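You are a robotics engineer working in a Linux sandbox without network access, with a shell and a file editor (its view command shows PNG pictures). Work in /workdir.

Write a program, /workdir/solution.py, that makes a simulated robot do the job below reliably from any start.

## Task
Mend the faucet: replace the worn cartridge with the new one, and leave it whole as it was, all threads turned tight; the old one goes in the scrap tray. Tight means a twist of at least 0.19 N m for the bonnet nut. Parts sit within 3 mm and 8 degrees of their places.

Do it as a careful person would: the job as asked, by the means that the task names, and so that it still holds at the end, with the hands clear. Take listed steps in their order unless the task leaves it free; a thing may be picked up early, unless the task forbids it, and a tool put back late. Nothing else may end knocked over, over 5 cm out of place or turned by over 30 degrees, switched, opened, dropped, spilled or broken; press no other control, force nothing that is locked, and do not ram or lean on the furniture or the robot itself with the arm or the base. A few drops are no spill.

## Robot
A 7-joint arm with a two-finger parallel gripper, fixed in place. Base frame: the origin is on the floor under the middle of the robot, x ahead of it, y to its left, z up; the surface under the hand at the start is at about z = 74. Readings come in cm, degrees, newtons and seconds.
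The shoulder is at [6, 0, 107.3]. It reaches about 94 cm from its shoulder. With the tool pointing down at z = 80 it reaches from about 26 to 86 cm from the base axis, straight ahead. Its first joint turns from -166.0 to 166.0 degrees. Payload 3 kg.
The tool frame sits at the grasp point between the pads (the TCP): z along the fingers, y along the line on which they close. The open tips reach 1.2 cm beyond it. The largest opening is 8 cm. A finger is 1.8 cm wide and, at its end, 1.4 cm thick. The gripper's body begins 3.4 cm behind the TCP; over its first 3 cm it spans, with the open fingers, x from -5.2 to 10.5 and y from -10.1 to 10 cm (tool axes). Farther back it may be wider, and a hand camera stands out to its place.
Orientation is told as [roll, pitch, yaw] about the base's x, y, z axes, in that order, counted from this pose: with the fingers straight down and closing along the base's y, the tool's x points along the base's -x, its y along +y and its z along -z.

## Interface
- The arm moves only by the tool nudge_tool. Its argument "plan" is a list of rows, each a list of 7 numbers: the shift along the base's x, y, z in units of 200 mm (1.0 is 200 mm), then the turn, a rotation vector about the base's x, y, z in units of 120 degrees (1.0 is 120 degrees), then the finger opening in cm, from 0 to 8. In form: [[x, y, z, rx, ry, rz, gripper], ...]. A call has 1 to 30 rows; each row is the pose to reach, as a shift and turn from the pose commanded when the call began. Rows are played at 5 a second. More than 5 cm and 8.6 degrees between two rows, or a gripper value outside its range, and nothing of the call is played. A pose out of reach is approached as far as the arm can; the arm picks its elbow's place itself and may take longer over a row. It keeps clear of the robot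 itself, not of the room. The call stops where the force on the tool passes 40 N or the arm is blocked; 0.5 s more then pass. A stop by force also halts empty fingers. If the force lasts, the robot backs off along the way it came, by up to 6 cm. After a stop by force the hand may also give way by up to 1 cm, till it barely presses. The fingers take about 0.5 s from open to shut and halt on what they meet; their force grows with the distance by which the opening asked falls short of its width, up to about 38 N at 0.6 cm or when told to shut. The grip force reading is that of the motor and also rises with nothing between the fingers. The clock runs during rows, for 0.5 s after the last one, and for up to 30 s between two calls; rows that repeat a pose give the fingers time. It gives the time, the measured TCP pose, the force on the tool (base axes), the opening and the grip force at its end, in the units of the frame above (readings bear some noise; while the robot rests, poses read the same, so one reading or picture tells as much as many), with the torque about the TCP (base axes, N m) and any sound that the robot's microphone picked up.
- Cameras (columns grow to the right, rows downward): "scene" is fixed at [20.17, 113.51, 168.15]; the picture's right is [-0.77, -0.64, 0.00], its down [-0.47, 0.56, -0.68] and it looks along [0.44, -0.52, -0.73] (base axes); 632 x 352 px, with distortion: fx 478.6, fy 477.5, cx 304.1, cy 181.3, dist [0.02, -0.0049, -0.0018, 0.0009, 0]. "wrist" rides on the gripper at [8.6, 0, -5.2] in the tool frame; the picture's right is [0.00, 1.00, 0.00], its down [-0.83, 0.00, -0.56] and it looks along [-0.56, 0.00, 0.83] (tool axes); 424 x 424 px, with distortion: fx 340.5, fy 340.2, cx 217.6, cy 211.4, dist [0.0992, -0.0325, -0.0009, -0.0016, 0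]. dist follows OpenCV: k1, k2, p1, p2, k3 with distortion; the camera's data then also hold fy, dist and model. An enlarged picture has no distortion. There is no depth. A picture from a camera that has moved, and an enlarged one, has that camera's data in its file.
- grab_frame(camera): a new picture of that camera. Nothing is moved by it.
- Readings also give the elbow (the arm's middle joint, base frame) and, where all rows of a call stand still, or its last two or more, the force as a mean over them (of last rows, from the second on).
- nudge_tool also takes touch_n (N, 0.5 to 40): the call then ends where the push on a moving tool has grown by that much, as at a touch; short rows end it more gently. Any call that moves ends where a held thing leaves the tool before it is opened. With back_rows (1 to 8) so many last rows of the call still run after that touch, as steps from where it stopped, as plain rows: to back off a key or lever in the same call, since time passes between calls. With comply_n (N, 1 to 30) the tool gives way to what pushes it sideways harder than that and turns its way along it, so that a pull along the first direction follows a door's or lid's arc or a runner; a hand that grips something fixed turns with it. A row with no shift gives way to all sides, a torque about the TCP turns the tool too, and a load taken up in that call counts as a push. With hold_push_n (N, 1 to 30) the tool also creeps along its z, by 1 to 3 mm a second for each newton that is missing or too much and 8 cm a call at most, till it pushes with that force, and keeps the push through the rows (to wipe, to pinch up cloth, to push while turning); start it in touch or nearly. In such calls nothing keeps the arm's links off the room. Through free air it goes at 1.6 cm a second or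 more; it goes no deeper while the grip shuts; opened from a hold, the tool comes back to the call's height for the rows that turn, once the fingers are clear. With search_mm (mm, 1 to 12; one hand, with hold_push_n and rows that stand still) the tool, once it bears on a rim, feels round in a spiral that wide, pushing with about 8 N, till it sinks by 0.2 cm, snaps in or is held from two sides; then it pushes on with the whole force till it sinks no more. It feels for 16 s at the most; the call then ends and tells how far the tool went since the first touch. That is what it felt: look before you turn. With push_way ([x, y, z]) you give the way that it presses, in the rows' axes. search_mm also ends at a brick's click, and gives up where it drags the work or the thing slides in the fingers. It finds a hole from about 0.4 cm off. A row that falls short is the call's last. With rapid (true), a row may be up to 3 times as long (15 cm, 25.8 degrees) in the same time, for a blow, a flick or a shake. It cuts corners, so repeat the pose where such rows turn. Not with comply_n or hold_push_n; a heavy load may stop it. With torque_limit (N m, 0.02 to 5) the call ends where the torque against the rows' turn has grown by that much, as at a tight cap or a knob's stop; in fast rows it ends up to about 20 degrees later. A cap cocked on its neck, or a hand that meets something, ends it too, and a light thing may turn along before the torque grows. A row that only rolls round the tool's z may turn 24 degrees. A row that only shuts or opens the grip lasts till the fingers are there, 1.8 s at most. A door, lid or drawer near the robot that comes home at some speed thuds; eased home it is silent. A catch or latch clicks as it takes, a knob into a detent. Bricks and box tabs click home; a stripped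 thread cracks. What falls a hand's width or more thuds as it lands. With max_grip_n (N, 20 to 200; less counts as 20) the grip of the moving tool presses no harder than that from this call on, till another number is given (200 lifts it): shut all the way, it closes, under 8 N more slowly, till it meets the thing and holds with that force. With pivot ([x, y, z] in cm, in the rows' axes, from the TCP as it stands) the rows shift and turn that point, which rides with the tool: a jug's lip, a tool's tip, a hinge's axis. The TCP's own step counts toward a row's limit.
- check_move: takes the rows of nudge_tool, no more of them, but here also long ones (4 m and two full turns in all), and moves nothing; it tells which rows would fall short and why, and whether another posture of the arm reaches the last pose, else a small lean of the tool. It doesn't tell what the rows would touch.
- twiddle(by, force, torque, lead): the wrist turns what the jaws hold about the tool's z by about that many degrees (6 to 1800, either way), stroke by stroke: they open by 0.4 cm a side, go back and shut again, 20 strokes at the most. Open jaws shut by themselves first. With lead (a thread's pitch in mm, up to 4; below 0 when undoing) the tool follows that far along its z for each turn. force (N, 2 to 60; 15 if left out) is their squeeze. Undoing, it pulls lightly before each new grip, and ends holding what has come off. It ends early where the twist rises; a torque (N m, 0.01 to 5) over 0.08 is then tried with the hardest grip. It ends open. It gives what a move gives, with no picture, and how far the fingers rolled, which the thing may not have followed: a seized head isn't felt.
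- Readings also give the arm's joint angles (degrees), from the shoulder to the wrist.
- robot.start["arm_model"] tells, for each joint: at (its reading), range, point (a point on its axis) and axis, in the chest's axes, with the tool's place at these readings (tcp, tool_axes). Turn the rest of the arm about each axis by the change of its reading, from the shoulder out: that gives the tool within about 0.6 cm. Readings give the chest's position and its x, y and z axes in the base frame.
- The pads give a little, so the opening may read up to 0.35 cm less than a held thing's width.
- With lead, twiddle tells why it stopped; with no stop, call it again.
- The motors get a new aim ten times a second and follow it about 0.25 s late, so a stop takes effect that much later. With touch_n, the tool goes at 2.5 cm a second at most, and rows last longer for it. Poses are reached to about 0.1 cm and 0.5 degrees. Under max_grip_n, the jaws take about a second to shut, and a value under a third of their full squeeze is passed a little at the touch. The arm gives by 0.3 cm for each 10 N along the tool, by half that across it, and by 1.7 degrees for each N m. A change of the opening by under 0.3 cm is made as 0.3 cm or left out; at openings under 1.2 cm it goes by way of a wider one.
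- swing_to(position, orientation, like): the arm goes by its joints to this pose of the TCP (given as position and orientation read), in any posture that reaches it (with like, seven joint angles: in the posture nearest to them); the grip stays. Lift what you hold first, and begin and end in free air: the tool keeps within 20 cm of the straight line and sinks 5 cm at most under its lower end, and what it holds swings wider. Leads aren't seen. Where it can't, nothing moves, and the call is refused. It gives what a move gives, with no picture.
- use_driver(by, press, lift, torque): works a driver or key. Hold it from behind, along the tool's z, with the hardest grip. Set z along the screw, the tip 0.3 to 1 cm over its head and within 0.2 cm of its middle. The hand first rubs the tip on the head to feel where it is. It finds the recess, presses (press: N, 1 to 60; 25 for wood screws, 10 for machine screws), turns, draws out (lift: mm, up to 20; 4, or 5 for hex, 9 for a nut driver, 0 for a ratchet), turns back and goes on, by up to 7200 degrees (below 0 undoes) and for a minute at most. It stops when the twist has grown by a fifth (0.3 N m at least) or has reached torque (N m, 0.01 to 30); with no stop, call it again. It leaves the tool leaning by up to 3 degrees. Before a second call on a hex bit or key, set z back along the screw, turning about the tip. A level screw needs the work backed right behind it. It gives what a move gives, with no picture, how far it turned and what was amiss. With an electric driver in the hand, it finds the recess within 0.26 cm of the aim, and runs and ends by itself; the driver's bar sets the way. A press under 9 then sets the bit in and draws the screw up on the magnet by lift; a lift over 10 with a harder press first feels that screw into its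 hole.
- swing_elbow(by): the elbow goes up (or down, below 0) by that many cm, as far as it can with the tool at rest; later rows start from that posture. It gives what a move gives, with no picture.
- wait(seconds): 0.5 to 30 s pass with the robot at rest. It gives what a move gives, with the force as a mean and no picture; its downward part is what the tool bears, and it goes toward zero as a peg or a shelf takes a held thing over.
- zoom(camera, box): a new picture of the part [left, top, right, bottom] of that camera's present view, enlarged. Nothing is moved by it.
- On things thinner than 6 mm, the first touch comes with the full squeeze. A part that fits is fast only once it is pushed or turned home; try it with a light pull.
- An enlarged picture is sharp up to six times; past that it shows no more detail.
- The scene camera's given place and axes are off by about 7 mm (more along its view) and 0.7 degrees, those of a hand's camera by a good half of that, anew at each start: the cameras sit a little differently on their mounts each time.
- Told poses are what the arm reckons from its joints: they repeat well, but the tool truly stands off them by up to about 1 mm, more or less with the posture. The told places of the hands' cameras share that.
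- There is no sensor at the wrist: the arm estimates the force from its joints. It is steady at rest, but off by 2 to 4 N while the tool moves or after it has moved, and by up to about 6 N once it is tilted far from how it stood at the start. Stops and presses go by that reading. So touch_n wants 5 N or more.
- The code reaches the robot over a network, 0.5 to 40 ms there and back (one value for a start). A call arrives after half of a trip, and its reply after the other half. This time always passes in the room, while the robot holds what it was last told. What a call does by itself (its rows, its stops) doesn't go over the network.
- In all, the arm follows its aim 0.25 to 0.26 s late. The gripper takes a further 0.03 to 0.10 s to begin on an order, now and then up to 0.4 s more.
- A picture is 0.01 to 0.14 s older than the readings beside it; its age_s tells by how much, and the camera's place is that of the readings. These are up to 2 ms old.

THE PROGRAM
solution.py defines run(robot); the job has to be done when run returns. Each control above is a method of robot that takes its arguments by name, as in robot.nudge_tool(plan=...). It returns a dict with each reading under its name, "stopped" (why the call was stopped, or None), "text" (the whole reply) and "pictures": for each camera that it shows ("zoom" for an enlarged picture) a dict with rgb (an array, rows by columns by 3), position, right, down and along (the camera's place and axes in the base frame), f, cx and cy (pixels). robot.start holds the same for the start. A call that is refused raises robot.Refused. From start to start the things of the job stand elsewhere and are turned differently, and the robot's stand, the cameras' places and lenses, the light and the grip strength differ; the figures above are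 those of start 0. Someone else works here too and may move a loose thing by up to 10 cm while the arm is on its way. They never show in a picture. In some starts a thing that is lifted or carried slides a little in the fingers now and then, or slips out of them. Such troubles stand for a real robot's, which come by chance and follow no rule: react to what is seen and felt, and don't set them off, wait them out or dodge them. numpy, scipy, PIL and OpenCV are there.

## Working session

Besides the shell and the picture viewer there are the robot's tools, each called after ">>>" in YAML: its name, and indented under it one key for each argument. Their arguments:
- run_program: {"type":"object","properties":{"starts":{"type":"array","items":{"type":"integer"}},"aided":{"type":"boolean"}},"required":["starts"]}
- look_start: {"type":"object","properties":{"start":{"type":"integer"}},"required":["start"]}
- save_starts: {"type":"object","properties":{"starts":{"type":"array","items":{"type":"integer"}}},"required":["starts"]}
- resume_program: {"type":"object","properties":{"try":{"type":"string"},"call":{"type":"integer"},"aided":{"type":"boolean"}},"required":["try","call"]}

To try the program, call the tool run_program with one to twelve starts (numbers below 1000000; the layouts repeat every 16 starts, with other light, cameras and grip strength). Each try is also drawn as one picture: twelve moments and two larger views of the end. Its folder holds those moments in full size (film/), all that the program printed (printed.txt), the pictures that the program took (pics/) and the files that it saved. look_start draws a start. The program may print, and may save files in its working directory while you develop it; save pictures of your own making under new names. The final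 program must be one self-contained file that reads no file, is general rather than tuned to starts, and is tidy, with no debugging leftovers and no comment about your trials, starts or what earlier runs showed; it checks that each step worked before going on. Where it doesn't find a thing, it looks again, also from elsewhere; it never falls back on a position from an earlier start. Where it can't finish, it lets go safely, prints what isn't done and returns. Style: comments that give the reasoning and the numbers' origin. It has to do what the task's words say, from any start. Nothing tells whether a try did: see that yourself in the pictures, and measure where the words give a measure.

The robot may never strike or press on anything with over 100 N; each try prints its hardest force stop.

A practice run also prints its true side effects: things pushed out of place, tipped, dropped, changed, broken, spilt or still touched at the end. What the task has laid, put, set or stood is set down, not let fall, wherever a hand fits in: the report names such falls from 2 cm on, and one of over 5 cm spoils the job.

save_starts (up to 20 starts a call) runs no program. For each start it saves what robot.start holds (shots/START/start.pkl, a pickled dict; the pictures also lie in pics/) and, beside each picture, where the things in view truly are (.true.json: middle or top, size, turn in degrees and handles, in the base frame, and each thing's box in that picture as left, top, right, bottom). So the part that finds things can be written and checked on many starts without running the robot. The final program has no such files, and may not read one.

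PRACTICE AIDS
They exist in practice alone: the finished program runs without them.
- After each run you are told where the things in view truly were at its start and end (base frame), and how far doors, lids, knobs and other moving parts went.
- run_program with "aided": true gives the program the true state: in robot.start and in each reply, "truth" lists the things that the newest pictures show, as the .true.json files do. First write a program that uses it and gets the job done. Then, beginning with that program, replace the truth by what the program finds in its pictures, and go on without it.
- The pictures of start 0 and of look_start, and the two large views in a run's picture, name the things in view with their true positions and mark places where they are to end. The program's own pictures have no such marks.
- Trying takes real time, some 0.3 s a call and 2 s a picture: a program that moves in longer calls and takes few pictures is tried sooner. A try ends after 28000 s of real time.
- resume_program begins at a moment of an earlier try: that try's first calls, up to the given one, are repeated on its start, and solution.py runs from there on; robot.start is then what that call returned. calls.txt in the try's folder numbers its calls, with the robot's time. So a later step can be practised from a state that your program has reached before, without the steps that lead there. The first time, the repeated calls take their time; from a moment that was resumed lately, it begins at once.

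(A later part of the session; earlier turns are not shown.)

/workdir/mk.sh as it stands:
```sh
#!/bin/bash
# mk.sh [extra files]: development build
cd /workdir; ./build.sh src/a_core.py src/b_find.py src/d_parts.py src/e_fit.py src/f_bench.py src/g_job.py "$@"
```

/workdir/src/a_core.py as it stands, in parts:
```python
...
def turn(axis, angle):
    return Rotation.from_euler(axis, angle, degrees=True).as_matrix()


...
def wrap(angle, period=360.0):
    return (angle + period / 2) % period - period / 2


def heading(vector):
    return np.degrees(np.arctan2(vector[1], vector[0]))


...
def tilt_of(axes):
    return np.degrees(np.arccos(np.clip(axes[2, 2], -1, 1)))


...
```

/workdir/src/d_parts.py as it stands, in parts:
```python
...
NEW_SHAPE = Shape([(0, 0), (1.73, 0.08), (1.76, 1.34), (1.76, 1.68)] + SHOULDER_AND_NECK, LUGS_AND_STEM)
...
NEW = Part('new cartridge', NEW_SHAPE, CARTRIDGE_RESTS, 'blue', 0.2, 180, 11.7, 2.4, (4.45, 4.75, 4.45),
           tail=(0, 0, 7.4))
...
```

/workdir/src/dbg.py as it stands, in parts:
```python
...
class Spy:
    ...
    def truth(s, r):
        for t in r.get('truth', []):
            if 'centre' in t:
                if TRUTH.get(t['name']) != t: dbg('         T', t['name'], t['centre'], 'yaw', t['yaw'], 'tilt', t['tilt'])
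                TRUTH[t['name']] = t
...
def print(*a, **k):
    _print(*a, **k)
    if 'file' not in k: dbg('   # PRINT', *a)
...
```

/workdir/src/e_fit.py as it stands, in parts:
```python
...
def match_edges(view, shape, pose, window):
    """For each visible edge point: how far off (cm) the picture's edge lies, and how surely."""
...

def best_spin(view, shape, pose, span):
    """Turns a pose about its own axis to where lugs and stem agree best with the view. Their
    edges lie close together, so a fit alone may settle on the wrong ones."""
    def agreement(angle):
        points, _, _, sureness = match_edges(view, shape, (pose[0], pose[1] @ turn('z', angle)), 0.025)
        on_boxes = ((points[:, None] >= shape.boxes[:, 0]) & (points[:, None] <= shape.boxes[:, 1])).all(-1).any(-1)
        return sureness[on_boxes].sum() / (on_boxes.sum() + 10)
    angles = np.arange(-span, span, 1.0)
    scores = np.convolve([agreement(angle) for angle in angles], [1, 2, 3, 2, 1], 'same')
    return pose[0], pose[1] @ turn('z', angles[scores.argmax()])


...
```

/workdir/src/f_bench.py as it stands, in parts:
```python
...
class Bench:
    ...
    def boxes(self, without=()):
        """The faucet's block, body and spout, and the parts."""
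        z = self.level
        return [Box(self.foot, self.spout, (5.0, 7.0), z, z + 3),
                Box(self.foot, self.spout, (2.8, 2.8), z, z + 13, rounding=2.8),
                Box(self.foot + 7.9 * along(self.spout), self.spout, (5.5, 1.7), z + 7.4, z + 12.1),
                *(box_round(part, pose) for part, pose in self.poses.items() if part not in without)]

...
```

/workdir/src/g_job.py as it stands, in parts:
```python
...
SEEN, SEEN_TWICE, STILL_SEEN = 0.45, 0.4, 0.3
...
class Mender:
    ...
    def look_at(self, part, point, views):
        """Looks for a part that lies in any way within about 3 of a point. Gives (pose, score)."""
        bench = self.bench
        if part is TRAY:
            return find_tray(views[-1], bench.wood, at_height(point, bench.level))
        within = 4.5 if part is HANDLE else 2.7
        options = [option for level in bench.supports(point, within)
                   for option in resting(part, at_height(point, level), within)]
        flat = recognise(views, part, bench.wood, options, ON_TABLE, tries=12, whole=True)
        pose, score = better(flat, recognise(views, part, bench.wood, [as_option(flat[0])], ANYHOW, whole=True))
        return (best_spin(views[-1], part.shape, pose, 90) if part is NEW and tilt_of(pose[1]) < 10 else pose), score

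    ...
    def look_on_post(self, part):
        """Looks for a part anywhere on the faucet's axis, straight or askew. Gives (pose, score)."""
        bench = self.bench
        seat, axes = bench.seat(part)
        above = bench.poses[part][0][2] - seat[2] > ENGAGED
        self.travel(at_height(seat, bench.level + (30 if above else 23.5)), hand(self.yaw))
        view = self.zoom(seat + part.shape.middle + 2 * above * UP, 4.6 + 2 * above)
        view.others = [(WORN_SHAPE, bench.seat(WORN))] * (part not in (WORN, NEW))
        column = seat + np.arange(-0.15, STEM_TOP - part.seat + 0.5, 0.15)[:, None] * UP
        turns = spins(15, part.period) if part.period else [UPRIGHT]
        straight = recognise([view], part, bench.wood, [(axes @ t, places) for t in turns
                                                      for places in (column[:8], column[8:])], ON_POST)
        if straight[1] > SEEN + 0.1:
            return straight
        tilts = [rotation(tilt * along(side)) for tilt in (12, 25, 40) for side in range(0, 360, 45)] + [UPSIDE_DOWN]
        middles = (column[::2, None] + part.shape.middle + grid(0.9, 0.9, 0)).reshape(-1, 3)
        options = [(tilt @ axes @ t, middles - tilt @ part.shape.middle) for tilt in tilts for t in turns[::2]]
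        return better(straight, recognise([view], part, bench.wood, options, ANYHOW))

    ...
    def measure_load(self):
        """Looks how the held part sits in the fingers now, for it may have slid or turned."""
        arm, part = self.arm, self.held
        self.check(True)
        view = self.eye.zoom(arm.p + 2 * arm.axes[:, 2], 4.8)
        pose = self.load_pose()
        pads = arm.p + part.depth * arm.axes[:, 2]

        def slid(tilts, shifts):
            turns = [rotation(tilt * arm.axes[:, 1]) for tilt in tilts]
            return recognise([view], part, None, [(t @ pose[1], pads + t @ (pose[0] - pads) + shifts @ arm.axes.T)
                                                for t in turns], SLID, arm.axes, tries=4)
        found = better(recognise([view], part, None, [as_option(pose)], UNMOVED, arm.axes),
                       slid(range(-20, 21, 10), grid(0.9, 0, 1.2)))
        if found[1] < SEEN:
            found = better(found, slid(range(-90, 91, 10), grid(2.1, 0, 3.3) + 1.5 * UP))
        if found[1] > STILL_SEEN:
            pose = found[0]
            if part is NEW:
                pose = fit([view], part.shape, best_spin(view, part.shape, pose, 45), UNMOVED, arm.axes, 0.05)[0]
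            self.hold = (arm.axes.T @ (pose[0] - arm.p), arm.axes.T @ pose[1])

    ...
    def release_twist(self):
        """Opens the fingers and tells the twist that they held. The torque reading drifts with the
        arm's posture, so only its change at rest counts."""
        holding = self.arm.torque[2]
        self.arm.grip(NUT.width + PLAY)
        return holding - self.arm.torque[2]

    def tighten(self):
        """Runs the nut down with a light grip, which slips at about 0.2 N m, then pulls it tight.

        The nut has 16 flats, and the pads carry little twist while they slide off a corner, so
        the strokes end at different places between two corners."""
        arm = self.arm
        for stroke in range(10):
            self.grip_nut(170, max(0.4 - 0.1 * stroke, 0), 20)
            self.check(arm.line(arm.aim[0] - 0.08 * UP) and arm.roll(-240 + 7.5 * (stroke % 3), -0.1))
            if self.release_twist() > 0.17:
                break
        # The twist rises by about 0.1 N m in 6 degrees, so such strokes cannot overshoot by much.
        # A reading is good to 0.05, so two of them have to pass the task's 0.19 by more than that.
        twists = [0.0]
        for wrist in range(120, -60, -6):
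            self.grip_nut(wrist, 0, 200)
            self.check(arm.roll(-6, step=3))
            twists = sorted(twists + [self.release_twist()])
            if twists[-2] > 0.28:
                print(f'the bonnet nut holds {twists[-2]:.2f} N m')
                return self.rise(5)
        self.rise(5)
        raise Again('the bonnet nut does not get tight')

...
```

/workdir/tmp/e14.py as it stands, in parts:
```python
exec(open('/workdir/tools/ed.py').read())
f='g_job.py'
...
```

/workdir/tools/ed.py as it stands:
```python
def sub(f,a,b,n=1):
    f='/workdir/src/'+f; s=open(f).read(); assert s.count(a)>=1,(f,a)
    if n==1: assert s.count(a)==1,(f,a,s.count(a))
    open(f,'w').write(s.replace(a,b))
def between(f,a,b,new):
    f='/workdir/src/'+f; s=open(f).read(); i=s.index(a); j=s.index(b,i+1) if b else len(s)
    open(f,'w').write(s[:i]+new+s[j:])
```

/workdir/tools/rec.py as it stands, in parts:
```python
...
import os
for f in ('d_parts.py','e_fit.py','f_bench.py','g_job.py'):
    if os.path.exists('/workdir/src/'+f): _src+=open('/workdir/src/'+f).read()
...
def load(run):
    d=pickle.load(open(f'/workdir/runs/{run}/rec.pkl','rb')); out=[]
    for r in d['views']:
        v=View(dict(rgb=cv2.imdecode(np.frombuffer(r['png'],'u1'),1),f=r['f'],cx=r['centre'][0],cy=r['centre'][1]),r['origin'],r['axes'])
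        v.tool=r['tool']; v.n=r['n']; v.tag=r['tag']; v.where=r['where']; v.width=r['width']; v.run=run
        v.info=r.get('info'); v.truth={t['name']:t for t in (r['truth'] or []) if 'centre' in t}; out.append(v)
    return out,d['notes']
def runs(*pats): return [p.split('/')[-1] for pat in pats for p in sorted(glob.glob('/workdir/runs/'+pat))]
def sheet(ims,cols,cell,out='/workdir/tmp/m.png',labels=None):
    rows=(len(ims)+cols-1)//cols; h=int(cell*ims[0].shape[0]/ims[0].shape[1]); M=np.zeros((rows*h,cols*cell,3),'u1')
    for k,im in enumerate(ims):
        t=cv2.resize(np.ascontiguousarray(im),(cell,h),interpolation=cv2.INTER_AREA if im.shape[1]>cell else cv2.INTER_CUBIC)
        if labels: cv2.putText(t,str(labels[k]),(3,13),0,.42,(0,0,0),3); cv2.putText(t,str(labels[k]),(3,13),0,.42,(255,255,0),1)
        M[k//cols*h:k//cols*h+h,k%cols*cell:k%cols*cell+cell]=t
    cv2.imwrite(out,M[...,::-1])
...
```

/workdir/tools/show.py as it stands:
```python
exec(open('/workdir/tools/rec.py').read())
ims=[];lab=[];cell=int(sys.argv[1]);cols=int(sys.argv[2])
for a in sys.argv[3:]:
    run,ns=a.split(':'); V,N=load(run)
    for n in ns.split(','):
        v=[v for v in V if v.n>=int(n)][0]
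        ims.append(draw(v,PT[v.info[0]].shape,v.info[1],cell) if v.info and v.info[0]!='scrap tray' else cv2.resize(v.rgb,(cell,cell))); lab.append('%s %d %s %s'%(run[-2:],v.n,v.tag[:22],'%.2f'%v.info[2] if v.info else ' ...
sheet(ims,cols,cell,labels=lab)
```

```bash
cd /workdir && for r in 101 106 98; do echo == $r; grep "# survey" runs/044_start$r/log.txt; sed -n '/# STEP 7 /,$p' runs/044_start$r/log.txt | grep -E "# (choose_grasp|measure_load|look_|PRINT)|STOP|T new" | sed -E 's/ e \[[^]]*\]//; s/ J \[[^]]*\]//; s/stopped in row.*//; s/^([0-9]+) follow<line<feel_to<([a-z_]*)[^ ]* [^}]*\}/\1 \2/' | cut -c1-150 | head -24; done
```

```text
== 101
   # survey [ 0.1  70.04 74.01] spout 270.0 mount [ 0.12  0.08 -0.29]
   # look_again new cartridge 0.82 at [18.93 62.39 78.06] tilt 0.3 yaw 90.5 err [ 0.13 -0.01 -0.04] tilt 0
   # choose_grasp new cartridge [18.93 62.39 79.03] yaw 90 tilt [0. 0. 0.] w 2.39
   # look_again new cartridge 0.82 at [18.88 62.41 78.06] tilt 0.3 yaw 91.2 err [ 0.08  0.01 -0.04] tilt 0
   # look_again new cartridge 0.82 at [18.94 62.46 78.06] tilt 0.5 yaw 91.1 err [ 0.14  0.06 -0.04] tilt 0
   # look_again new cartridge 0.81 at [18.88 62.45 78.04] tilt 0.6 yaw 91.2 err [ 0.08  0.05 -0.06] tilt 0
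         T new cartridge [18.8, 62.3, 84.1] yaw -89.0 tilt 0
   # measure_load new cartridge 0.85 at [18.94 62.35 84.06] tilt 0.5 yaw 91.1 err [ 0.14  0.05 -0.04] tilt 0 pinch [-0.01  0.   -0.04] 0.85/0.85
         T new cartridge [0.1, 70.0, 92.6] yaw 0.0 tilt 0
   # measure_load new cartridge 0.83 at [ 0.14 70.05 92.54] tilt 0.3 yaw -179.9 err [ 0.04  0.05 -0.06] tilt 0 pinch [-0.01  0.01 -0.03] 0.83/0.83
         T new cartridge [0.1, 70.0, 92.7] yaw 0.0 tilt 0
233 insert t 402.9 p [0.11, 70.01, 90.7] o [-0.1, -0.4, 178.8] F [-1.2, -1.8, -1.5] Tz -0.04 w 2.31 33.1 STOP 
         T new cartridge [0.0, 70.0, 89.8] yaw 0.0 tilt 0
   # look_on_post new cartridge 0.76 at [ 0.12 70.06 89.73] tilt 0.4 yaw 89.5 err [ 0.12  0.06 -0.07] tilt 0
   # choose_grasp new cartridge [ 0.12 70.06 90.69] yaw 90 tilt [0. 0. 0.] w 2.39
         T new cartridge [0.0, 70.0, 91.3] yaw 0.0 tilt 0
         T new cartridge [0.0, 70.0, 92.6] yaw 0.0 tilt 0
   # measure_load new cartridge 0.79 at [ 0.14 70.04 92.6 ] tilt 0.5 yaw 87.7 err [0.14 0.04 0.  ] tilt 0 pinch [-0.02 -0.01 -0.03] 0.78/0.79
         T new cartridge [-0.1, 70.0, 92.6] yaw -88.0 tilt 0
   # measure_load new cartridge 0.78 at [ 0.05 70.01 92.64] tilt 0.2 yaw 0.5 err [0.15 0.01 0.04] tilt 0 pinch [-0.   -0.01 -0.05] 0.78/0.78
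         T new cartridge [0.0, 70.0, 92.6] yaw -88.0 tilt 0
249 insert t 431.9 p [0.07, 70.09, 91.9] o [0.0, -0.6, 2.2] F [-2.2, 1.2, -0.5] Tz 0.07 w 2.31 33.5 STOP 
         T new cartridge [-0.1, 70.1, 91.0] yaw -88.0 tilt 0
         T new cartridge [-0.1, 70.1, 91.5] yaw -88.0 tilt 0
   # measure_load new cartridge 0.77 at [ 0.07 70.08 91.48] tilt 0.1 yaw -1.6 err [ 0.17 -0.02 -0.02] tilt 0 pinch [ 0.01 -0.01 -0.06] 0.77/0.77
== 106
   # survey [70.01 45.   73.94] spout 179.9 mount [-0.15  0.06 -0.12]
   # look_again new cartridge 0.82 at [82.63 31.42 78.02] tilt 0.0 yaw 60.5 err [ 0.03  0.02 -0.08] tilt 0
   # choose_grasp new cartridge [82.47 31.42 78.97] yaw -0 tilt [  0. -15.   0.] w 2.40
   # look_again new cartridge 0.81 at [82.68 31.42 78.01] tilt 0.3 yaw 61.7 err [ 0.08  0.02 -0.09] tilt 0
   # look_again new cartridge 0.80 at [82.69 31.44 78.  ] tilt 0.4 yaw 61.8 err [ 0.09  0.04 -0.1 ] tilt 0
   # look_again new cartridge 0.79 at [82.7  31.46 78.03] tilt 0.5 yaw 61.3 err [ 0.1   0.06 -0.07] tilt 0
         T new cartridge [81.0, 31.5, 83.9] yaw -119.0 tilt 0
   # measure_load new cartridge 0.85 at [81.09 31.5  83.85] tilt 0.1 yaw 61.5 err [ 0.09 -0.   -0.05] tilt 0 pinch [-0.03  0.01 -0.07] 0.85/0.85
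         T new cartridge [70.0, 45.0, 92.6] yaw -90.0 tilt 0
   # measure_load new cartridge 0.85 at [70.   45.04 92.51] tilt 0.2 yaw 89.5 err [-0.    0.04 -0.09] tilt 0 pinch [-0.04  0.01 -0.07] 0.85/0.85
         T new cartridge [70.0, 45.0, 92.5] yaw -90.0 tilt 0
231 insert t 401.6 p [69.91, 44.94, 90.6] o [-0.1, -15.0, 29.0] F [-0.6, 1.7, 0.2] Tz -0.06 w 2.31 34.0 STOP 
         T new cartridge [70.0, 45.0, 89.8] yaw -90.0 tilt 0
   # look_on_post new cartridge 0.78 at [70.   44.99 89.7 ] tilt 0.5 yaw 1.8 err [-0.   -0.01 -0.1 ] tilt 0
   # choose_grasp new cartridge [70.   44.99 90.67] yaw -0 tilt [0. 0. 0.] w 2.40
         T new cartridge [70.0, 45.0, 91.3] yaw -90.0 tilt 0
         T new cartridge [70.0, 45.0, 92.6] yaw -90.0 tilt 0
   # measure_load new cartridge 0.80 at [70.03 45.01 92.54] tilt 0.4 yaw 2.2 err [ 0.03  0.01 -0.06] tilt 0 pinch [-0.02  0.01 -0.05] 0.80/0.80
         T new cartridge [70.1, 45.0, 92.6] yaw -2.0 tilt 0
   # measure_load new cartridge 0.80 at [70.04 45.01 92.56] tilt 0.2 yaw 87.8 err [-0.06  0.01 -0.04] tilt 0 pinch [-0.02  0.01 -0.05] 0.80/0.79
         T new cartridge [70.0, 45.0, 92.6] yaw -1.0 tilt 0
247 insert t 429.5 p [70.07, 45.03, 91.87] o [0.4, -0.3, 89.1] F [-0.1, 0.3, 1.0] Tz -0.02 w 2.31 34.1 STOP 
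         T new cartridge [70.0, 45.0, 91.0] yaw -1.0 tilt 0
         T new cartridge [70.0, 45.0, 91.5] yaw -1.0 tilt 0
   # measure_load new cartridge 0.81 at [70.01 45.02 91.41] tilt 0.2 yaw 88.5 err [ 0.01  0.02 -0.09] tilt 0 pinch [-0.02  0.   -0.05] 0.80/0.81
== 98
   # survey [65.01 34.92 73.99] spout 180.0 mount [-0.16  0.16 -0.29]
   # look_again new cartridge 0.78 at [60.6  14.86 78.06] tilt 0.1 yaw 143.2 err [-0.1  -0.04 -0.04] tilt 0
   # choose_grasp new cartridge [60.6  14.86 79.02] yaw 0 tilt [ 0.  0. -0.] w 2.40
   # look_again new cartridge 0.80 at [60.62 14.88 78.06] tilt 0.2 yaw 144.0 err [-0.08 -0.02 -0.04] tilt 0
   # look_again new cartridge 0.80 at [60.64 14.88 78.05] tilt 0.3 yaw 144.3 err [-0.06 -0.02 -0.05] tilt 0
   # look_again new cartridge 0.77 at [60.65 14.87 78.04] tilt 0.4 yaw 144.1 err [-0.05 -0.03 -0.06] tilt 0
         T new cartridge [60.7, 14.9, 78.1] yaw 144.0 tilt 0
         T new cartridge [60.6, 14.9, 84.1] yaw 144.0 tilt 0
   # measure_load new cartridge 0.81 at [60.63 14.85 84.04] tilt 0.6 yaw 144.4 err [ 0.03 -0.05 -0.06] tilt 0 pinch [-0.02 -0.01 -0.01] 0.81/0.81
         T new cartridge [65.0, 35.0, 92.6] yaw 89.0 tilt 0
   # measure_load new cartridge 0.83 at [64.96 34.89 92.6 ] tilt 0.4 yaw 90.2 err [-0.04 -0.11  0.  ] tilt 0 pinch [-0.02 -0.01 -0.02] 0.83/0.83
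         T new cartridge [65.0, 35.0, 92.7] yaw 89.0 tilt 1
         T new cartridge [65.0, 35.0, 89.8] yaw 89.0 tilt 0
   # look_on_post new cartridge 0.77 at [65.02 34.93 89.72] tilt 0.5 yaw 0.6 err [ 0.02 -0.07 -0.08] tilt 0
   # choose_grasp new cartridge [65.02 34.94 90.68] yaw 0 tilt [ 0.  0. -0.] w 2.39
         T new cartridge [65.0, 34.9, 89.8] yaw 89.0 tilt 0
         T new cartridge [65.0, 35.0, 91.4] yaw 89.0 tilt 0
         T new cartridge [65.0, 35.0, 92.7] yaw 89.0 tilt 0
   # measure_load new cartridge 0.79 at [65.   34.91 92.61] tilt 0.5 yaw 2.2 err [-0.   -0.09 -0.09] tilt 0 pinch [-0.  0. -0.] 0.79/0.79
         T new cartridge [65.0, 34.9, 92.6] yaw 174.0 tilt 0
   # measure_load new cartridge 0.82 at [65.02 34.91 92.54] tilt 0.2 yaw 85.3 err [ 0.02  0.01 -0.06] tilt 0 pinch [-0.01 -0.    0.01] 0.79/0.82
         T new cartridge [65.0, 34.9, 92.6] yaw 179.0 tilt 0
249 insert t 428.1 p [65.02, 34.91, 91.91] o [-0.1, -0.2, 92.6] F [-4.7, 0.2, 2.3] Tz 0.05 w 2.3 31.3 STOP 
         T new cartridge [65.0, 34.9, 91.0] yaw 179.0 tilt 0
         T new cartridge [65.0, 34.9, 91.5] yaw 179.0 tilt 0
```

```bash
cd /workdir && for d in runs/03[046]_start* runs/044_start*; do echo -n "${d#runs/} "; grep -m1 "look_on_post new" $d/log.txt | awk '{printf "%s yaw %s | ", $5, $0}' | sed -E 's/ yaw +# .* yaw ([-0-9.]+) err.*/ yaw \1/'; grep -m1 "# survey" $d/log.txt | sed -E 's/.*spout ([-0-9.]+).*/ spout \1/' ; done | awk '$4!=""{d=($4-$6-90+3690)%180-90; printf "%s:%s/%.0f ", substr($1,1,3) substr($1,10), $2, d}'; echo; python tools/show.py 420 3 044_start101:237 044_start106:235 044_start98:237 2>&1 | tail -1; grep -B3 -m1 "look_on_post new" runs/044_start101/log.txt | cut -c1-220;  grep -B3 -m1 "look_on_post new" runs/036_start85/log.txt | cut -c1-220
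```

```text
03470:0.77/-0 03471:0.77/1 03472:0.77/-88 03474:0.78/-1 03475:0.76/-1 03476:0.75/0 03477:0.79/-1 03478:0.74/1 03479:0.78/-1 03480:0.80/-1 03481:0.83/-0 03673:0.72/1 03682:0.80/-1 03683:0.79/-0 03684:0.80/-1 03685:0.77/-1 03686:0.76/-0 03687:0.82/1 03688:0.79/-0 03689:0.77/1 03690:0.76/-0 03691:0.76/-1 03692:0.79/-0 044100:0.77/-0 044101:0.76/90 044102:0.79/90 044103:0.79/1 044104:0.77/0 044105:0.80/1 044106:0.78/-88 044107:0.78/-1 04496:0.76/-1 04497:0.80/-2 04498:0.77/-89 04499:0.80/-2 
236 follow<line<draw_back<let_go<insert<bring<one  t 406.2 p [0.2, 70.03, 96.75] o [-0.5, -0.8, 178.7] e [0.02 0.02 0.  ] F [-2.0, 1.0, -1.0] Tz -0.02 w 4.51 0.1 J [63, 40, 42, 87, -28, 64, -69]  
237 follow<travel<look_on_post<g<locate<bring<one  t 409.8 p [0.13, 70.03, 97.49] o [0.0, -0.2, 90.1] e [ 0.03 -0.01 -0.02] F [-0.3, -1.2, -1.8] Tz 0.17 w 4.51 0.1 J [74, 35, 27, 86, -17, 62, 14]  
238 zoom<zoom<look_on_post<g<locate<bring<one zoom {'camera': 'wrist', 'box': [119, 109, 318, 308]}
   # look_on_post new cartridge 0.76 at [ 0.12 70.06 89.73] tilt 0.4 yaw 89.5 err [ 0.12  0.06 -0.07] tilt 0
251 follow<line<rise<let_go<insert<bring<one  t 424.4 p [0.0, 70.05, 94.57] o [0.3, 0.1, 178.9] e [-0.    0.03 -0.08] F [1.6, 0.4, -1.0] Tz 0.0 w 4.48 0.1 J [83, 35, 14, 88, -10, 59, -79]  
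252 follow<travel<look_on_post<g<locate<bring<one  t 428.0 p [-0.03, 70.01, 97.48] o [0.1, -0.2, 90.3] e [-0.03 -0.01  0.02] F [0.1, 0.7, -3.3] Tz -0.01 w 4.48 0.0 J [94, 32, 0, 87, 0, 61, 5]  
253 zoom<zoom<look_on_post<g<locate<bring<one zoom {'camera': 'wrist', 'box': [117, 113, 318, 313]}
   # look_on_post new cartridge 0.77 at [ 0.03 70.05 89.71] tilt 0.4 yaw -0.7 err [ 0.03  0.05 -0.09] tilt 0
```

```bash
cd /workdir && cat > tmp/c4.py <<'EOF'
exec(open('/workdir/tools/rec.py').read())
import collections
res=collections.defaultdict(list)
def agree(view,pose,angle):
    shape=NEW_SHAPE
    points, _, _, sureness = match_edges(view, shape, (pose[0], pose[1] @ turn('z', angle)), 0.025)
    on = ((points[:, None] >= shape.boxes[:, 0]) & (points[:, None] <= shape.boxes[:, 1])).all(-1).any(-1)
    return sureness[on].sum() / (on.sum() + 10)
ims=[]
for run in runs('036*','044*'):
    V,N=load(run); seen=collections.Counter()
    for v in V:
        if v.info and v.info[0]=='new cartridge' and v.info[2]>0.5 and 'new cartridge' in v.truth:
            pose=v.info[1]; kind='load' if 'measure' in v.where else 'post' if 'on_post' in v.where else 'still' if 'still' in v.where else 'loc' if 'look_again' in v.where else 'at'
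            if tilt_of(pose[1])>10 or seen[kind]>=3: continue
            seen[kind]+=1
            off=wrap(v.truth['new cartridge']['yaw']-heading(pose[1][:,0]),180)
            pose=(pose[0],pose[1]@turn('z',off))
            a=max(agree(v,pose,x) for x in (-2,-1,0,1,2)); b=max(agree(v,pose,90+x) for x in (-2,-1,0,1,2))
            res[kind].append(a-b)
            if kind=='post' and seen[kind]==1 and run[-2:] in('01','06','98','85'): ims.append(v.rgb)
for k,x in res.items(): print(k,len(x),np.sort(x)[:8],np.median(x))
sheet(ims,4,320)
EOF
python tmp/c4.py
```

```text
at 48 [0.05 0.08 0.08 0.09 0.09 0.09 0.09 0.11] 0.14709091363905702
loc 31 [0.08 0.09 0.1  0.11 0.11 0.11 0.11 0.11] 0.13149686349122125
still 69 [0.06 0.08 0.08 0.08 0.09 0.09 0.09 0.1 ] 0.17069213679703032
load 50 [0.13 0.16 0.16 0.16 0.17 0.17 0.17 0.18] 0.22725065173496062
post 27 [0.08 0.09 0.09 0.09 0.1  0.1  0.1  0.11] 0.1186787219273095
```

View /workdir/tmp/m.png

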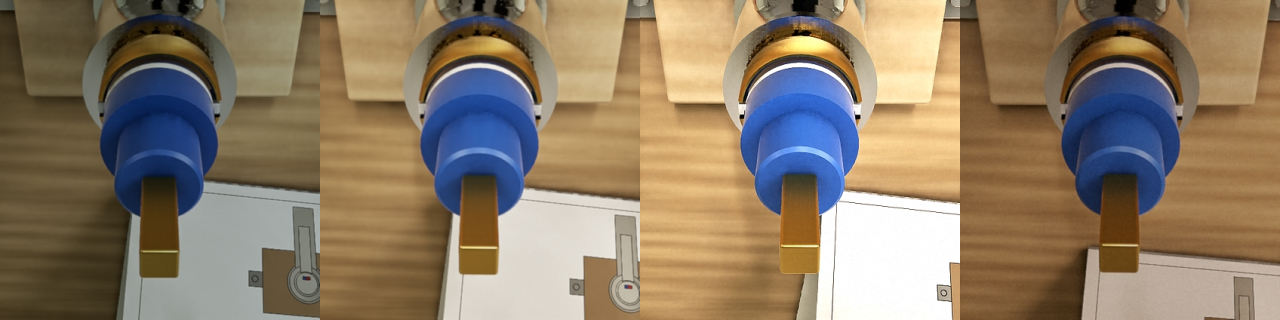

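```bash
cd /workdir && cat > tmp/e15.py <<'EOF'
exec(open('/workdir/tools/ed.py').read())
f='g_job.py'
sub('e_fit.py','def best_spin(view, shape, pose, span):','def best_spin(view, shape, pose):')
sub('e_fit.py','''edges lie close together, so a fit alone may settle on the wrong ones."""''','''edges lie close together and the stem is square, so a fit alone may settle on the wrong ones."""''')
sub('e_fit.py','''    angles = np.arange(-span, span, 1.0)
    scores = np.convolve([agreement(angle) for angle in angles], [1, 2, 3, 2, 1], 'same')
''','''    angles = np.arange(-90, 90)
    scores = np.convolve(np.pad([agreement(angle) for angle in angles], 2, 'wrap'), [1, 2, 3, 2, 1], 'valid')
''')
sub(f,'''(best_spin(views[-1], part.shape, pose, 90) if part is NEW and tilt_of(pose[1]) < 10 else pose), score''',
 '''(best_spin(views[-1], part.shape, pose) if part is NEW and tilt_of(pose[1]) < 10 else pose), score''')
sub(f,'best_spin(view, part.shape, pose, 45)','best_spin(view, part.shape, pose)')
sub(f,'''        if straight[1] > SEEN + 0.1:
            return straight
''','''        if straight[1] > SEEN + 0.1:
            return (best_spin(view, part.shape, straight[0]), straight[1]) if part is NEW else straight
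''')
EOF
python tmp/e15.py; cat > tmp/c5.py <<'EOF'
exec(open('/workdir/tools/rec.py').read())
import time,collections
res=collections.defaultdict(list)
for run in runs('044*'):
    V,N=load(run); seen=collections.Counter()
    for v in V:
        if v.info and v.info[0]=='new cartridge' and v.info[2]>0.5 and 'new cartridge' in v.truth:
            pose=v.info[1]; kind='load' if 'measure' in v.where else 'post' if 'on_post' in v.where else None
            if not kind or seen[kind]>=3: continue
            seen[kind]+=1; t=time.time()
            p=best_spin(v,NEW_SHAPE,pose); res[kind].append(wrap(v.truth['new cartridge']['yaw']-heading(p[1][:,0]),180)) if tilt_of(pose[1])<10 else 0
for k,x in res.items(): print(k,np.sort(x).round(1),time.time()-t)
EOF
python tmp/c5.py; echo; grep "# release_twist" runs/044_start96/log.txt | awk '{printf "%s ",$3}'; echo; sed -n '/# STEP 9 /,/# STEP 10/p' runs/044_start96/log.txt | grep -E "T bonnet|look_on|PRINT" | cut -c1-120 | awk '{printf "%s | ", $0}' | sed -E 's/ +/ /g; s/T bonnet nut //g' | cut -c1-1800
```

```text
load [-1.7 -1.5 -1.2 -1.2 -1.2 -0.9 -0.9 -0.7 -0.7 -0.6 -0.5 -0.4 -0.2 -0.2 -0.1 -0.1 -0.1  0.   0.2  0.3  0.7  0.7  0.9  0.9  1.3] 0.7240569591522217
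post [-1.3 -0.8 -0.6 -0.1 -0.   0.2  0.2  0.2  0.5  0.5  0.7  0.7  1.   1.4  1.4  1.5] 0.7243838310241699

0.04 0.21 0.01 -0.03 0.19 0.17 -0.01 0.10 -0.08 -0.05 -0.04 -0.01 0.03 0.00 0.00 0.05 0.04 0.03 0.02 -0.08 0.03 0.08 0.04 0.12 0.19 -0.04 0.00 0.00 0.04 -0.02 0.04 0.00 -0.03 0.26 0.60 0.56 
 [38.0, 29.9, 76.4] yaw 176.0 tilt 0 | [38.0, 29.9, 82.4] yaw 176.0 tilt 0 | [65.0, 50.0, 97.7] yaw 176.0 tilt 1 | [65.0, 50.0, 97.7] yaw 176.0 tilt 1 | [65.0, 50.0, 97.7] yaw 176.0 tilt 1 | [65.0, 50.1, 94.2] yaw 176.0 tilt 1 | [65.0, 50.0, 90.6] yaw 176.0 tilt 1 | [65.0, 50.0, 88.4] yaw 176.0 tilt 0 | 282 follow<travel<look_on_post<g<locate<bring<one t 486.3 p [65.05, 50.04, 97.48] o [0.1, 0.1, 0.0] e [ 0.03 0.04 -0.0 | 283 zoom<zoom<look_on_post<g<locate<bring<one zoom {'camera': 'wrist', 'box': [125, 93, 304, 272]} | # look_on_post bonnet nut 0.86 at [64.99 49.99 88.43] tilt 0.5 yaw -90.0 err [-0.01 -0.01 0.03] tilt 0 | [65.0, 50.0, 88.4] yaw 16.0 tilt 0 | [65.0, 50.0, 88.3] yaw -64.0 tilt 0 | [65.0, 50.0, 88.3] yaw 141.0 tilt 0 | [65.0, 50.0, 88.2] yaw 63.0 tilt 0 | [65.0, 50.0, 88.2] yaw 57.0 tilt 0 | [65.0, 50.0, 88.2] yaw 52.0 tilt 0 | [65.0, 50.0, 88.2] yaw 46.0 tilt 0 | [65.0, 50.0, 88.2] yaw 39.0 tilt 0 | [65.0, 50.0, 88.2] yaw 33.0 tilt 0 | [65.0, 50.0, 88.2] yaw 27.0 tilt 0 | [65.0, 50.0, 88.2] yaw 21.0 tilt 0 | [65.0, 50.0, 88.2] yaw 15.0 tilt 0 | [65.0, 50.0, 88.2] yaw 9.0 tilt 0 | [65.0, 50.0, 88.2] yaw 8.0 tilt 0 | [65.0, 50.0, 88.2] yaw 2.0 tilt 0 | [65.0, 50.0, 88.2] yaw -4.0 tilt 0 | [65.0, 50.0, 88.2] yaw -10.0 tilt 0 | [65.0, 50.0, 88.2] yaw -16.0 tilt 0 | [65.0, 50.0, 88.2] yaw -22.0 tilt 0 | [65.0, 50.0, 88.2] yaw -23.0 tilt 0 | [65.0, 50.0, 88.2] yaw -29.0 tilt 0 | [65.0, 50.0, 88.2] yaw -35.0 tilt 0 | [65.0, 50.0, 88.2] yaw -41.0 tilt 0 | [65.0, 50.0, 88.2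] yaw -47.0 tilt 0 | [65.0, 50.0, 88.2] yaw -53.0 tilt 0 | [65.0, 50.0, 88.2] yaw -59.0 tilt 0 | [65.0, 50.0, 88.2] yaw -65.0 tilt 0 | [65.0, 50.0, 88.2] yaw -71.0 tilt 0 | [65.0, 50.0, 88.2] yaw -77.0 tilt 0 | [65.0, 50.0, 88.2] yaw -83.0 tilt 0 | [65.0, 50.0, 88.2] yaw -89.0 tilt 0 | [65.0, 
```

```bash
cd /workdir && sed -n '/# STEP 9 /,/# STEP 10/p' runs/044_start96/log.txt | grep -E "tighten|release_twist" | sed -E 's/^([0-9]+) ([a-z_]+)<([a-z_]+)<([a-z_]+)[^ ]* (\{[^}]*\})? *t [0-9.]+/\1 \2<\3/; s/ J \[[^]]*\]//; s/ e \[[^]]*\]//' | cut -c1-130 | sed -n '8,42p'; for d in runs/044_start*; do grep "# release_twist" $d/log.txt | awk '{printf "%s ",$3}' | cut -c1-150; echo; done | grep .
```

```text
291 grip<release_twist p [65.0, 50.02, 90.82] o [0.2, -0.3, -29.7] F [-0.5, 1.4, 5.7] Tz -0.23 w 7.0 0.1  
   # release_twist 0.04
292 grip<grip_nut p [65.0, 50.02, 90.81] o [0.2, -0.3, -29.6] F [-0.6, 1.5, 5.7] Tz -0.26 w 7.0 0.1  
293 follow<arc p [65.04, 49.94, 90.9] o [-0.2, -0.1, 115.8] F [-0.3, -0.4, 2.9] Tz -0.2 w 7.0 0.0  
294 follow<arc p [65.06, 49.94, 90.91] o [0.0, 0.1, -149.4] F [0.7, 0.0, 2.0] Tz -0.13 w 7.0 0.1  
295 grip<grip_nut p [65.02, 49.98, 90.91] o [-0.1, 0.1, -149.8] F [0.6, -0.3, 2.0] Tz -0.19 w 4.72 18.6  
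296 follow<line p [65.02, 49.98, 90.91] o [-0.1, 0.1, -149.8] F [0.4, -0.5, 4.1] Tz -0.2 w 4.72 18.5  
297 roll<tighten p [65.0, 49.97, 90.85] o [-0.1, 0.0, 55.2] F [1.3, -0.1, 4.1] Tz -0.14 w 4.72 18.8  
298 roll<tighten p [64.97, 50.0, 90.81] o [-0.1, 0.0, -22.5] F [0.5, -0.8, 6.1] Tz 0.14 w 4.72 18.1  
299 grip<release_twist p [65.02, 50.03, 90.73] o [-0.1, 0.0, -22.0] F [1.6, -0.1, 2.8] Tz -0.07 w 7.03 0.0  
   # release_twist 0.21
300 grip<grip_nut p [65.02, 50.03, 90.73] o [-0.1, 0.0, -22.0] F [1.6, -0.1, 2.8] Tz -0.05 w 7.03 0.1  
301 follow<arc p [65.05, 49.98, 90.64] o [0.0, 0.1, 123.9] F [-0.2, 0.8, 1.3] Tz -0.09 w 7.03 0.0  
302 follow<arc p [65.04, 50.0, 90.66] o [0.0, -0.3, 160.2] F [2.5, 0.4, 2.8] Tz -0.2 w 7.03 0.0  
303 grip<grip_nut p [65.04, 49.99, 90.64] o [0.0, -0.3, 160.2] F [2.3, 0.5, 3.2] Tz -0.19 w 4.7 31.4  
304 roll<tighten p [65.04, 49.99, 90.64] o [0.0, -0.3, 154.2] F [1.7, 2.5, 3.3] Tz -0.34 w 4.7 31.5  
305 grip<release_twist p [65.04, 49.98, 90.64] o [0.0, -0.3, 154.2] F [2.0, 2.0, 3.1] Tz -0.35 w 7.0 0.1  
   # release_twist 0.01
306 grip<grip_nut p [65.04, 49.98, 90.64] o [0.0, -0.3, 154.2] F [2.0, 1.9, 3.1] Tz -0.34 w 7.0 0.1  
307 follow<arc p [65.04, 49.98, 90.64] o [0.0, -0.3, 154.2] F [2.0, 1.9, 3.1] Tz -0.33 w 7.0 0.1  
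308 grip<grip_nut p [65.04, 49.98, 90.57] o [0.0, -0.3, 154.2] F [1.5, 1.1, 2.9] Tz -0.33 w 4.7 31.0  
309 roll<tighten p [65.04, 49.98, 90.57] o [0.0, -0.3, 148.3] F [2.7, 0.4, 2.9] Tz -0.12 w 4.7 30.7  
310 grip<release_twist p [65.04, 49.98, 90.56] o [0.0, -0.3, 148.3] F [2.6, 0.7, 2.9] Tz -0.09 w 7.0 0.0  
   # release_twist -0.03
311 grip<grip_nut p [65.04, 49.98, 90.57] o [0.0, -0.3, 148.3] F [2.7, 0.7, 2.9] Tz -0.05 w 7.0 0.0  
312 follow<arc p [65.04, 49.98, 90.57] o [0.0, -0.3, 148.3] F [2.6, 0.7, 2.9] Tz -0.11 w 7.0 0.1  
313 grip<grip_nut p [65.06, 49.97, 90.55] o [0.1, 0.3, 148.3] F [5.1, -0.5, 3.5] Tz -0.03 w 4.7 31.2  
314 roll<tighten p [65.06, 49.96, 90.54] o [0.1, 0.3, 142.4] F [1.9, -2.6, 3.5] Tz 0.03 w 4.7 31.0  
315 grip<release_twist p [64.99, 50.03, 90.57] o [0.1, 0.3, 142.4] F [2.1, -1.5, 3.5] Tz -0.16 w 7.0 0.0  
   # release_twist 0.19
316 grip<grip_nut p [64.99, 50.03, 90.56] o [0.1, 0.3, 142.4] F [2.1, -1.5, 3.5] Tz -0.13 w 7.0 0.0  
317 follow<arc p [64.99, 50.03, 90.56] o [0.1, 0.3, 142.4] F [2.1, -1.5, 3.5] Tz -0.15 w 7.0 0.0  
318 grip<grip_nut p [64.98, 50.02, 90.56] o [0.1, 0.3, 142.4] F [2.3, -1.3, 3.6] Tz -0.16 w 4.7 31.0  
319 roll<tighten p [64.99, 50.03, 90.56] o [0.1, 0.3, 136.1] F [-0.4, 0.9, 2.5] Tz 0.01 w 4.7 31.6  
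320 grip<release_twist p [65.01, 50.04, 90.6] o [0.1, 0.3, 136.1] F [-0.9, -0.2, 2.2] Tz -0.16 w 7.0 0.1  
-0.06 0.06 0.00 -0.09 0.20 0.52 0.46 
-0.01 -0.01 0.06 -0.06 0.14 0.28 0.24 0.38 0.59 
-0.02 -0.02 0.00 0.06 0.18 0.54 0.45 
0.14 0.02 0.10 0.01 0.33 0.59 0.32 
0.07 -0.04 -0.02 0.02 0.23 0.44 0.23 0.49 
-0.01 -0.09 0.07 0.03 0.30 0.37 0.40 
0.04 0.21 0.01 -0.03 0.19 0.17 -0.01 0.10 -0.08 -0.05 -0.04 -0.01 0.03 0.00 0.00 0.05 0.04 0.03 0.02 -0.08 0.03 0.08 0.04 0.12 0.19 -0.04 0.00 0.00 0.
-0.03 -0.02 -0.01 -0.04 0.25 0.36 0.71 
0.03 0.01 0.04 -0.10 0.37 0.67 0.51 
```

```bash
cd /workdir && cat > tmp/e16.py <<'EOF'
exec(open('/workdir/tools/ed.py').read())
f='g_job.py'
sub(f,'''            if self.release_twist() > 0.17:
                break
''','''            if self.release_twist() > 0.17 and stroke >= 4:       # the thread is five strokes long
                break
''')
sub(f,'''        # A reading is good to 0.05, so two of them have to pass the task's 0.19 by more than that.''',
'''        # A reading is good to about 0.09, so two of them have to pass the task's 0.19 by that much.''')
EOF
python tmp/e16.py; F='s/ e \[[^]]*\]//; s/ J \[[^]]*\]//; s/ Tz [-0-9.]+//; s/^([0-9]+) follow<(line<)?([a-z_]*<[a-z_]*)[^ ]*/\1 \3/; s/\{[^}]*\}//'; grep -A60 "PRINT the bonnet nut slipped" runs/044_start100/log.txt | grep -v " zoom" | sed -E "$F" | cut -c1-210 | grep -E "look_|choose|STOP|reach|PRINT|T bonnet" | head -24; echo; grep -B45 "met something on its way down" runs/044_start102/log.txt | grep -v " zoom" | sed -E "$F" | cut -c1-190 | grep -E "look_|choose|STOP|reach|PRINT|T new|measure" | tail -24
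```

```text
   # PRINT the bonnet nut slipped out of the fingers; trying again
   # look_again bonnet nut 0.02 at [33.42 43.38 76.39] tilt 0.0 yaw -0.0 err [  5.82 -11.32  -0.01] tilt 180
   # look_at bonnet nut 0.79 at [27.61 54.63 76.37] tilt 179.4 yaw -0.0 err [ 0.01 -0.07 -0.03] tilt 180
   # look_at bonnet nut 0.05 at [44.09 57.59 76.39] tilt 179.6 yaw -0.0 err [16.49  2.89 -0.01] tilt 180
   # look_at bonnet nut 0.73 at [27.65 54.65 76.33] tilt 179.4 yaw 0.0 err [ 0.05 -0.05 -0.07] tilt 180
178 travel<look_on_post  t 315.7 p [65.13, 44.98, 97.58] o [-0.2, 0.0, 0.0] F [1.2, -1.2, -0.3] w 7.97 0.1  
179 travel<look_on_post  t 316.4 p [65.09, 45.0, 97.56] o [-0.3, -0.1, 0.1] F [1.2, -1.5, -0.4] w 7.97 0.1  
   # look_on_post pressure ring 0.79 at [64.99 44.99 89.58] tilt 0.2 yaw -90.0 err [-0.01 -0.01  0.08] tilt 0
   # choose_grasp pressure ring [64.99 44.99 90.64] yaw 0 tilt [0. 0. 0.] w 3.69
   # choose_placing pressure ring [50.   16.   74.01] tilt 0 hand yaw 0 tilt [-0.13 -0.05 -0.  ]
   # choose_placing pressure ring [50.   16.   74.01] tilt 0 hand yaw 0 tilt [-0.16 -0.2  -0.  ]
192 feel_to<set_down  t 337.5 p [50.03, 16.01, 75.55] o [-0.3, -0.1, 0.1] F [1.2, -0.8, 1.8] w 3.57 43.1 STOP stopped in row 10: the force on the tool changed by as much as was asked; t 
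   # look_again pressure ring 0.91 at [50.07 16.   74.43] tilt 0.2 yaw -89.9 err [ 0.07 -0.    0.03] tilt 0
198 travel<look_on_post  t 347.5 p [64.95, 44.97, 97.52] o [-0.1, 0.1, 0.0] F [0.8, -1.8, -1.3] w 7.97 0.2  
   # look_on_post worn cartridge 0.67 at [65.02 44.98 89.84] tilt 0.6 yaw -89.6 err [ 0.02 -0.02  0.04] tilt 0
   # choose_grasp worn cartridge [65.02 44.98 90.81] yaw 0 tilt [0. 0. 0.] w 2.40

273 unwind<travel  t 472.9 p [-19.42, 40.31, 89.52] o [0.0, -24.9, 126.5] F [-0.4, -0.6, -1.6] w 7.94 0.0  out of reach, approached as far as the arm can: row 2 (row 2: the arm would meet th
   # look_again new cartridge 0.72 at [-22.47  44.35  75.73] tilt 89.7 yaw 34.5 err [ 0.03  0.05 -0.07] tilt 90
   # choose_grasp new cartridge [-21.81  43.48  76.15] yaw -53 tilt [-0. 45.  0.] w 2.40
   # look_again new cartridge 0.72 at [-22.5   44.38  75.73] tilt 89.9 yaw 35.8 err [-0.    0.08 -0.07] tilt 90
   # look_again new cartridge 0.74 at [-22.49  44.37  75.72] tilt 90.3 yaw 39.0 err [ 0.01  0.07 -0.08] tilt 90
   # look_again new cartridge 0.74 at [-22.48  44.35  75.72] tilt 90.1 yaw 37.2 err [ 0.02  0.05 -0.08] tilt 90
         T new cartridge [-22.5, 44.3, 75.7] yaw 36.0 tilt 90
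         T new cartridge [-19.9, 40.9, 80.0] yaw 36.0 tilt 90
         T new cartridge [-19.9, 41.0, 80.0] yaw 36.0 tilt 90
   # measure_load new cartridge 0.74 at [-19.94  40.94  79.9 ] tilt 90.3 yaw 38.4 err [-0.04 -0.06 -0.1 ] tilt 90 pinch [ 0.12 -0.    0.23] 0.73/0.74
         T new cartridge [-20.0, 41.0, 79.9] yaw 36.0 tilt 90
   # measure_load new cartridge 0.74 at [-19.94  40.95  79.89] tilt 90.4 yaw 39.0 err [ 0.06 -0.05 -0.01] tilt 90 pinch [ 0.12 -0.    0.24] 0.73/0.74
   # choose_placing new cartridge [25.99 45.69 74.09] tilt 4 hand yaw 90 tilt [ -0. -41.   0.]
         T new cartridge [5.7, 48.8, 88.4] yaw -79.0 tilt 42
         T new cartridge [26.0, 45.9, 88.2] yaw -171.0 tilt 4
         T new cartridge [26.0, 45.9, 88.2] yaw -171.0 tilt 4
   # measure_load new cartridge 0.73 at [25.99 45.99 88.18] tilt 4.6 yaw 98.8 err [-0.01  0.09 -0.02] tilt 4 pinch [ 0.11 -0.    0.24] 0.72/0.73
   # choose_placing new cartridge [25.98 45.69 74.09] tilt 5 hand yaw 90 tilt [ -0. -41.   0.]
         T new cartridge [26.0, 45.9, 83.2] yaw -171.0 tilt 4
294 feel_to<set_down  t 520.5 p [26.02, 45.64, 81.35] o [0.0, -41.1, 89.7] F [-1.3, 1.2, -0.5] w 2.28 39.6  out of reach, approached as far as the arm can: row 9 (row 9: joint 6 at its end (
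         T new cartridge [26.0, 46.0, 80.3] yaw -171.0 tilt 4
         T new cartridge [26.0, 45.9, 84.2] yaw -171.0 tilt 5
   # PRINT the new cartridge met something on its way down; trying again
```

```bash
cd /workdir && ./mk.sh src/dbg.py src/dbg_state.py
```

```text
built 1790 lines
```

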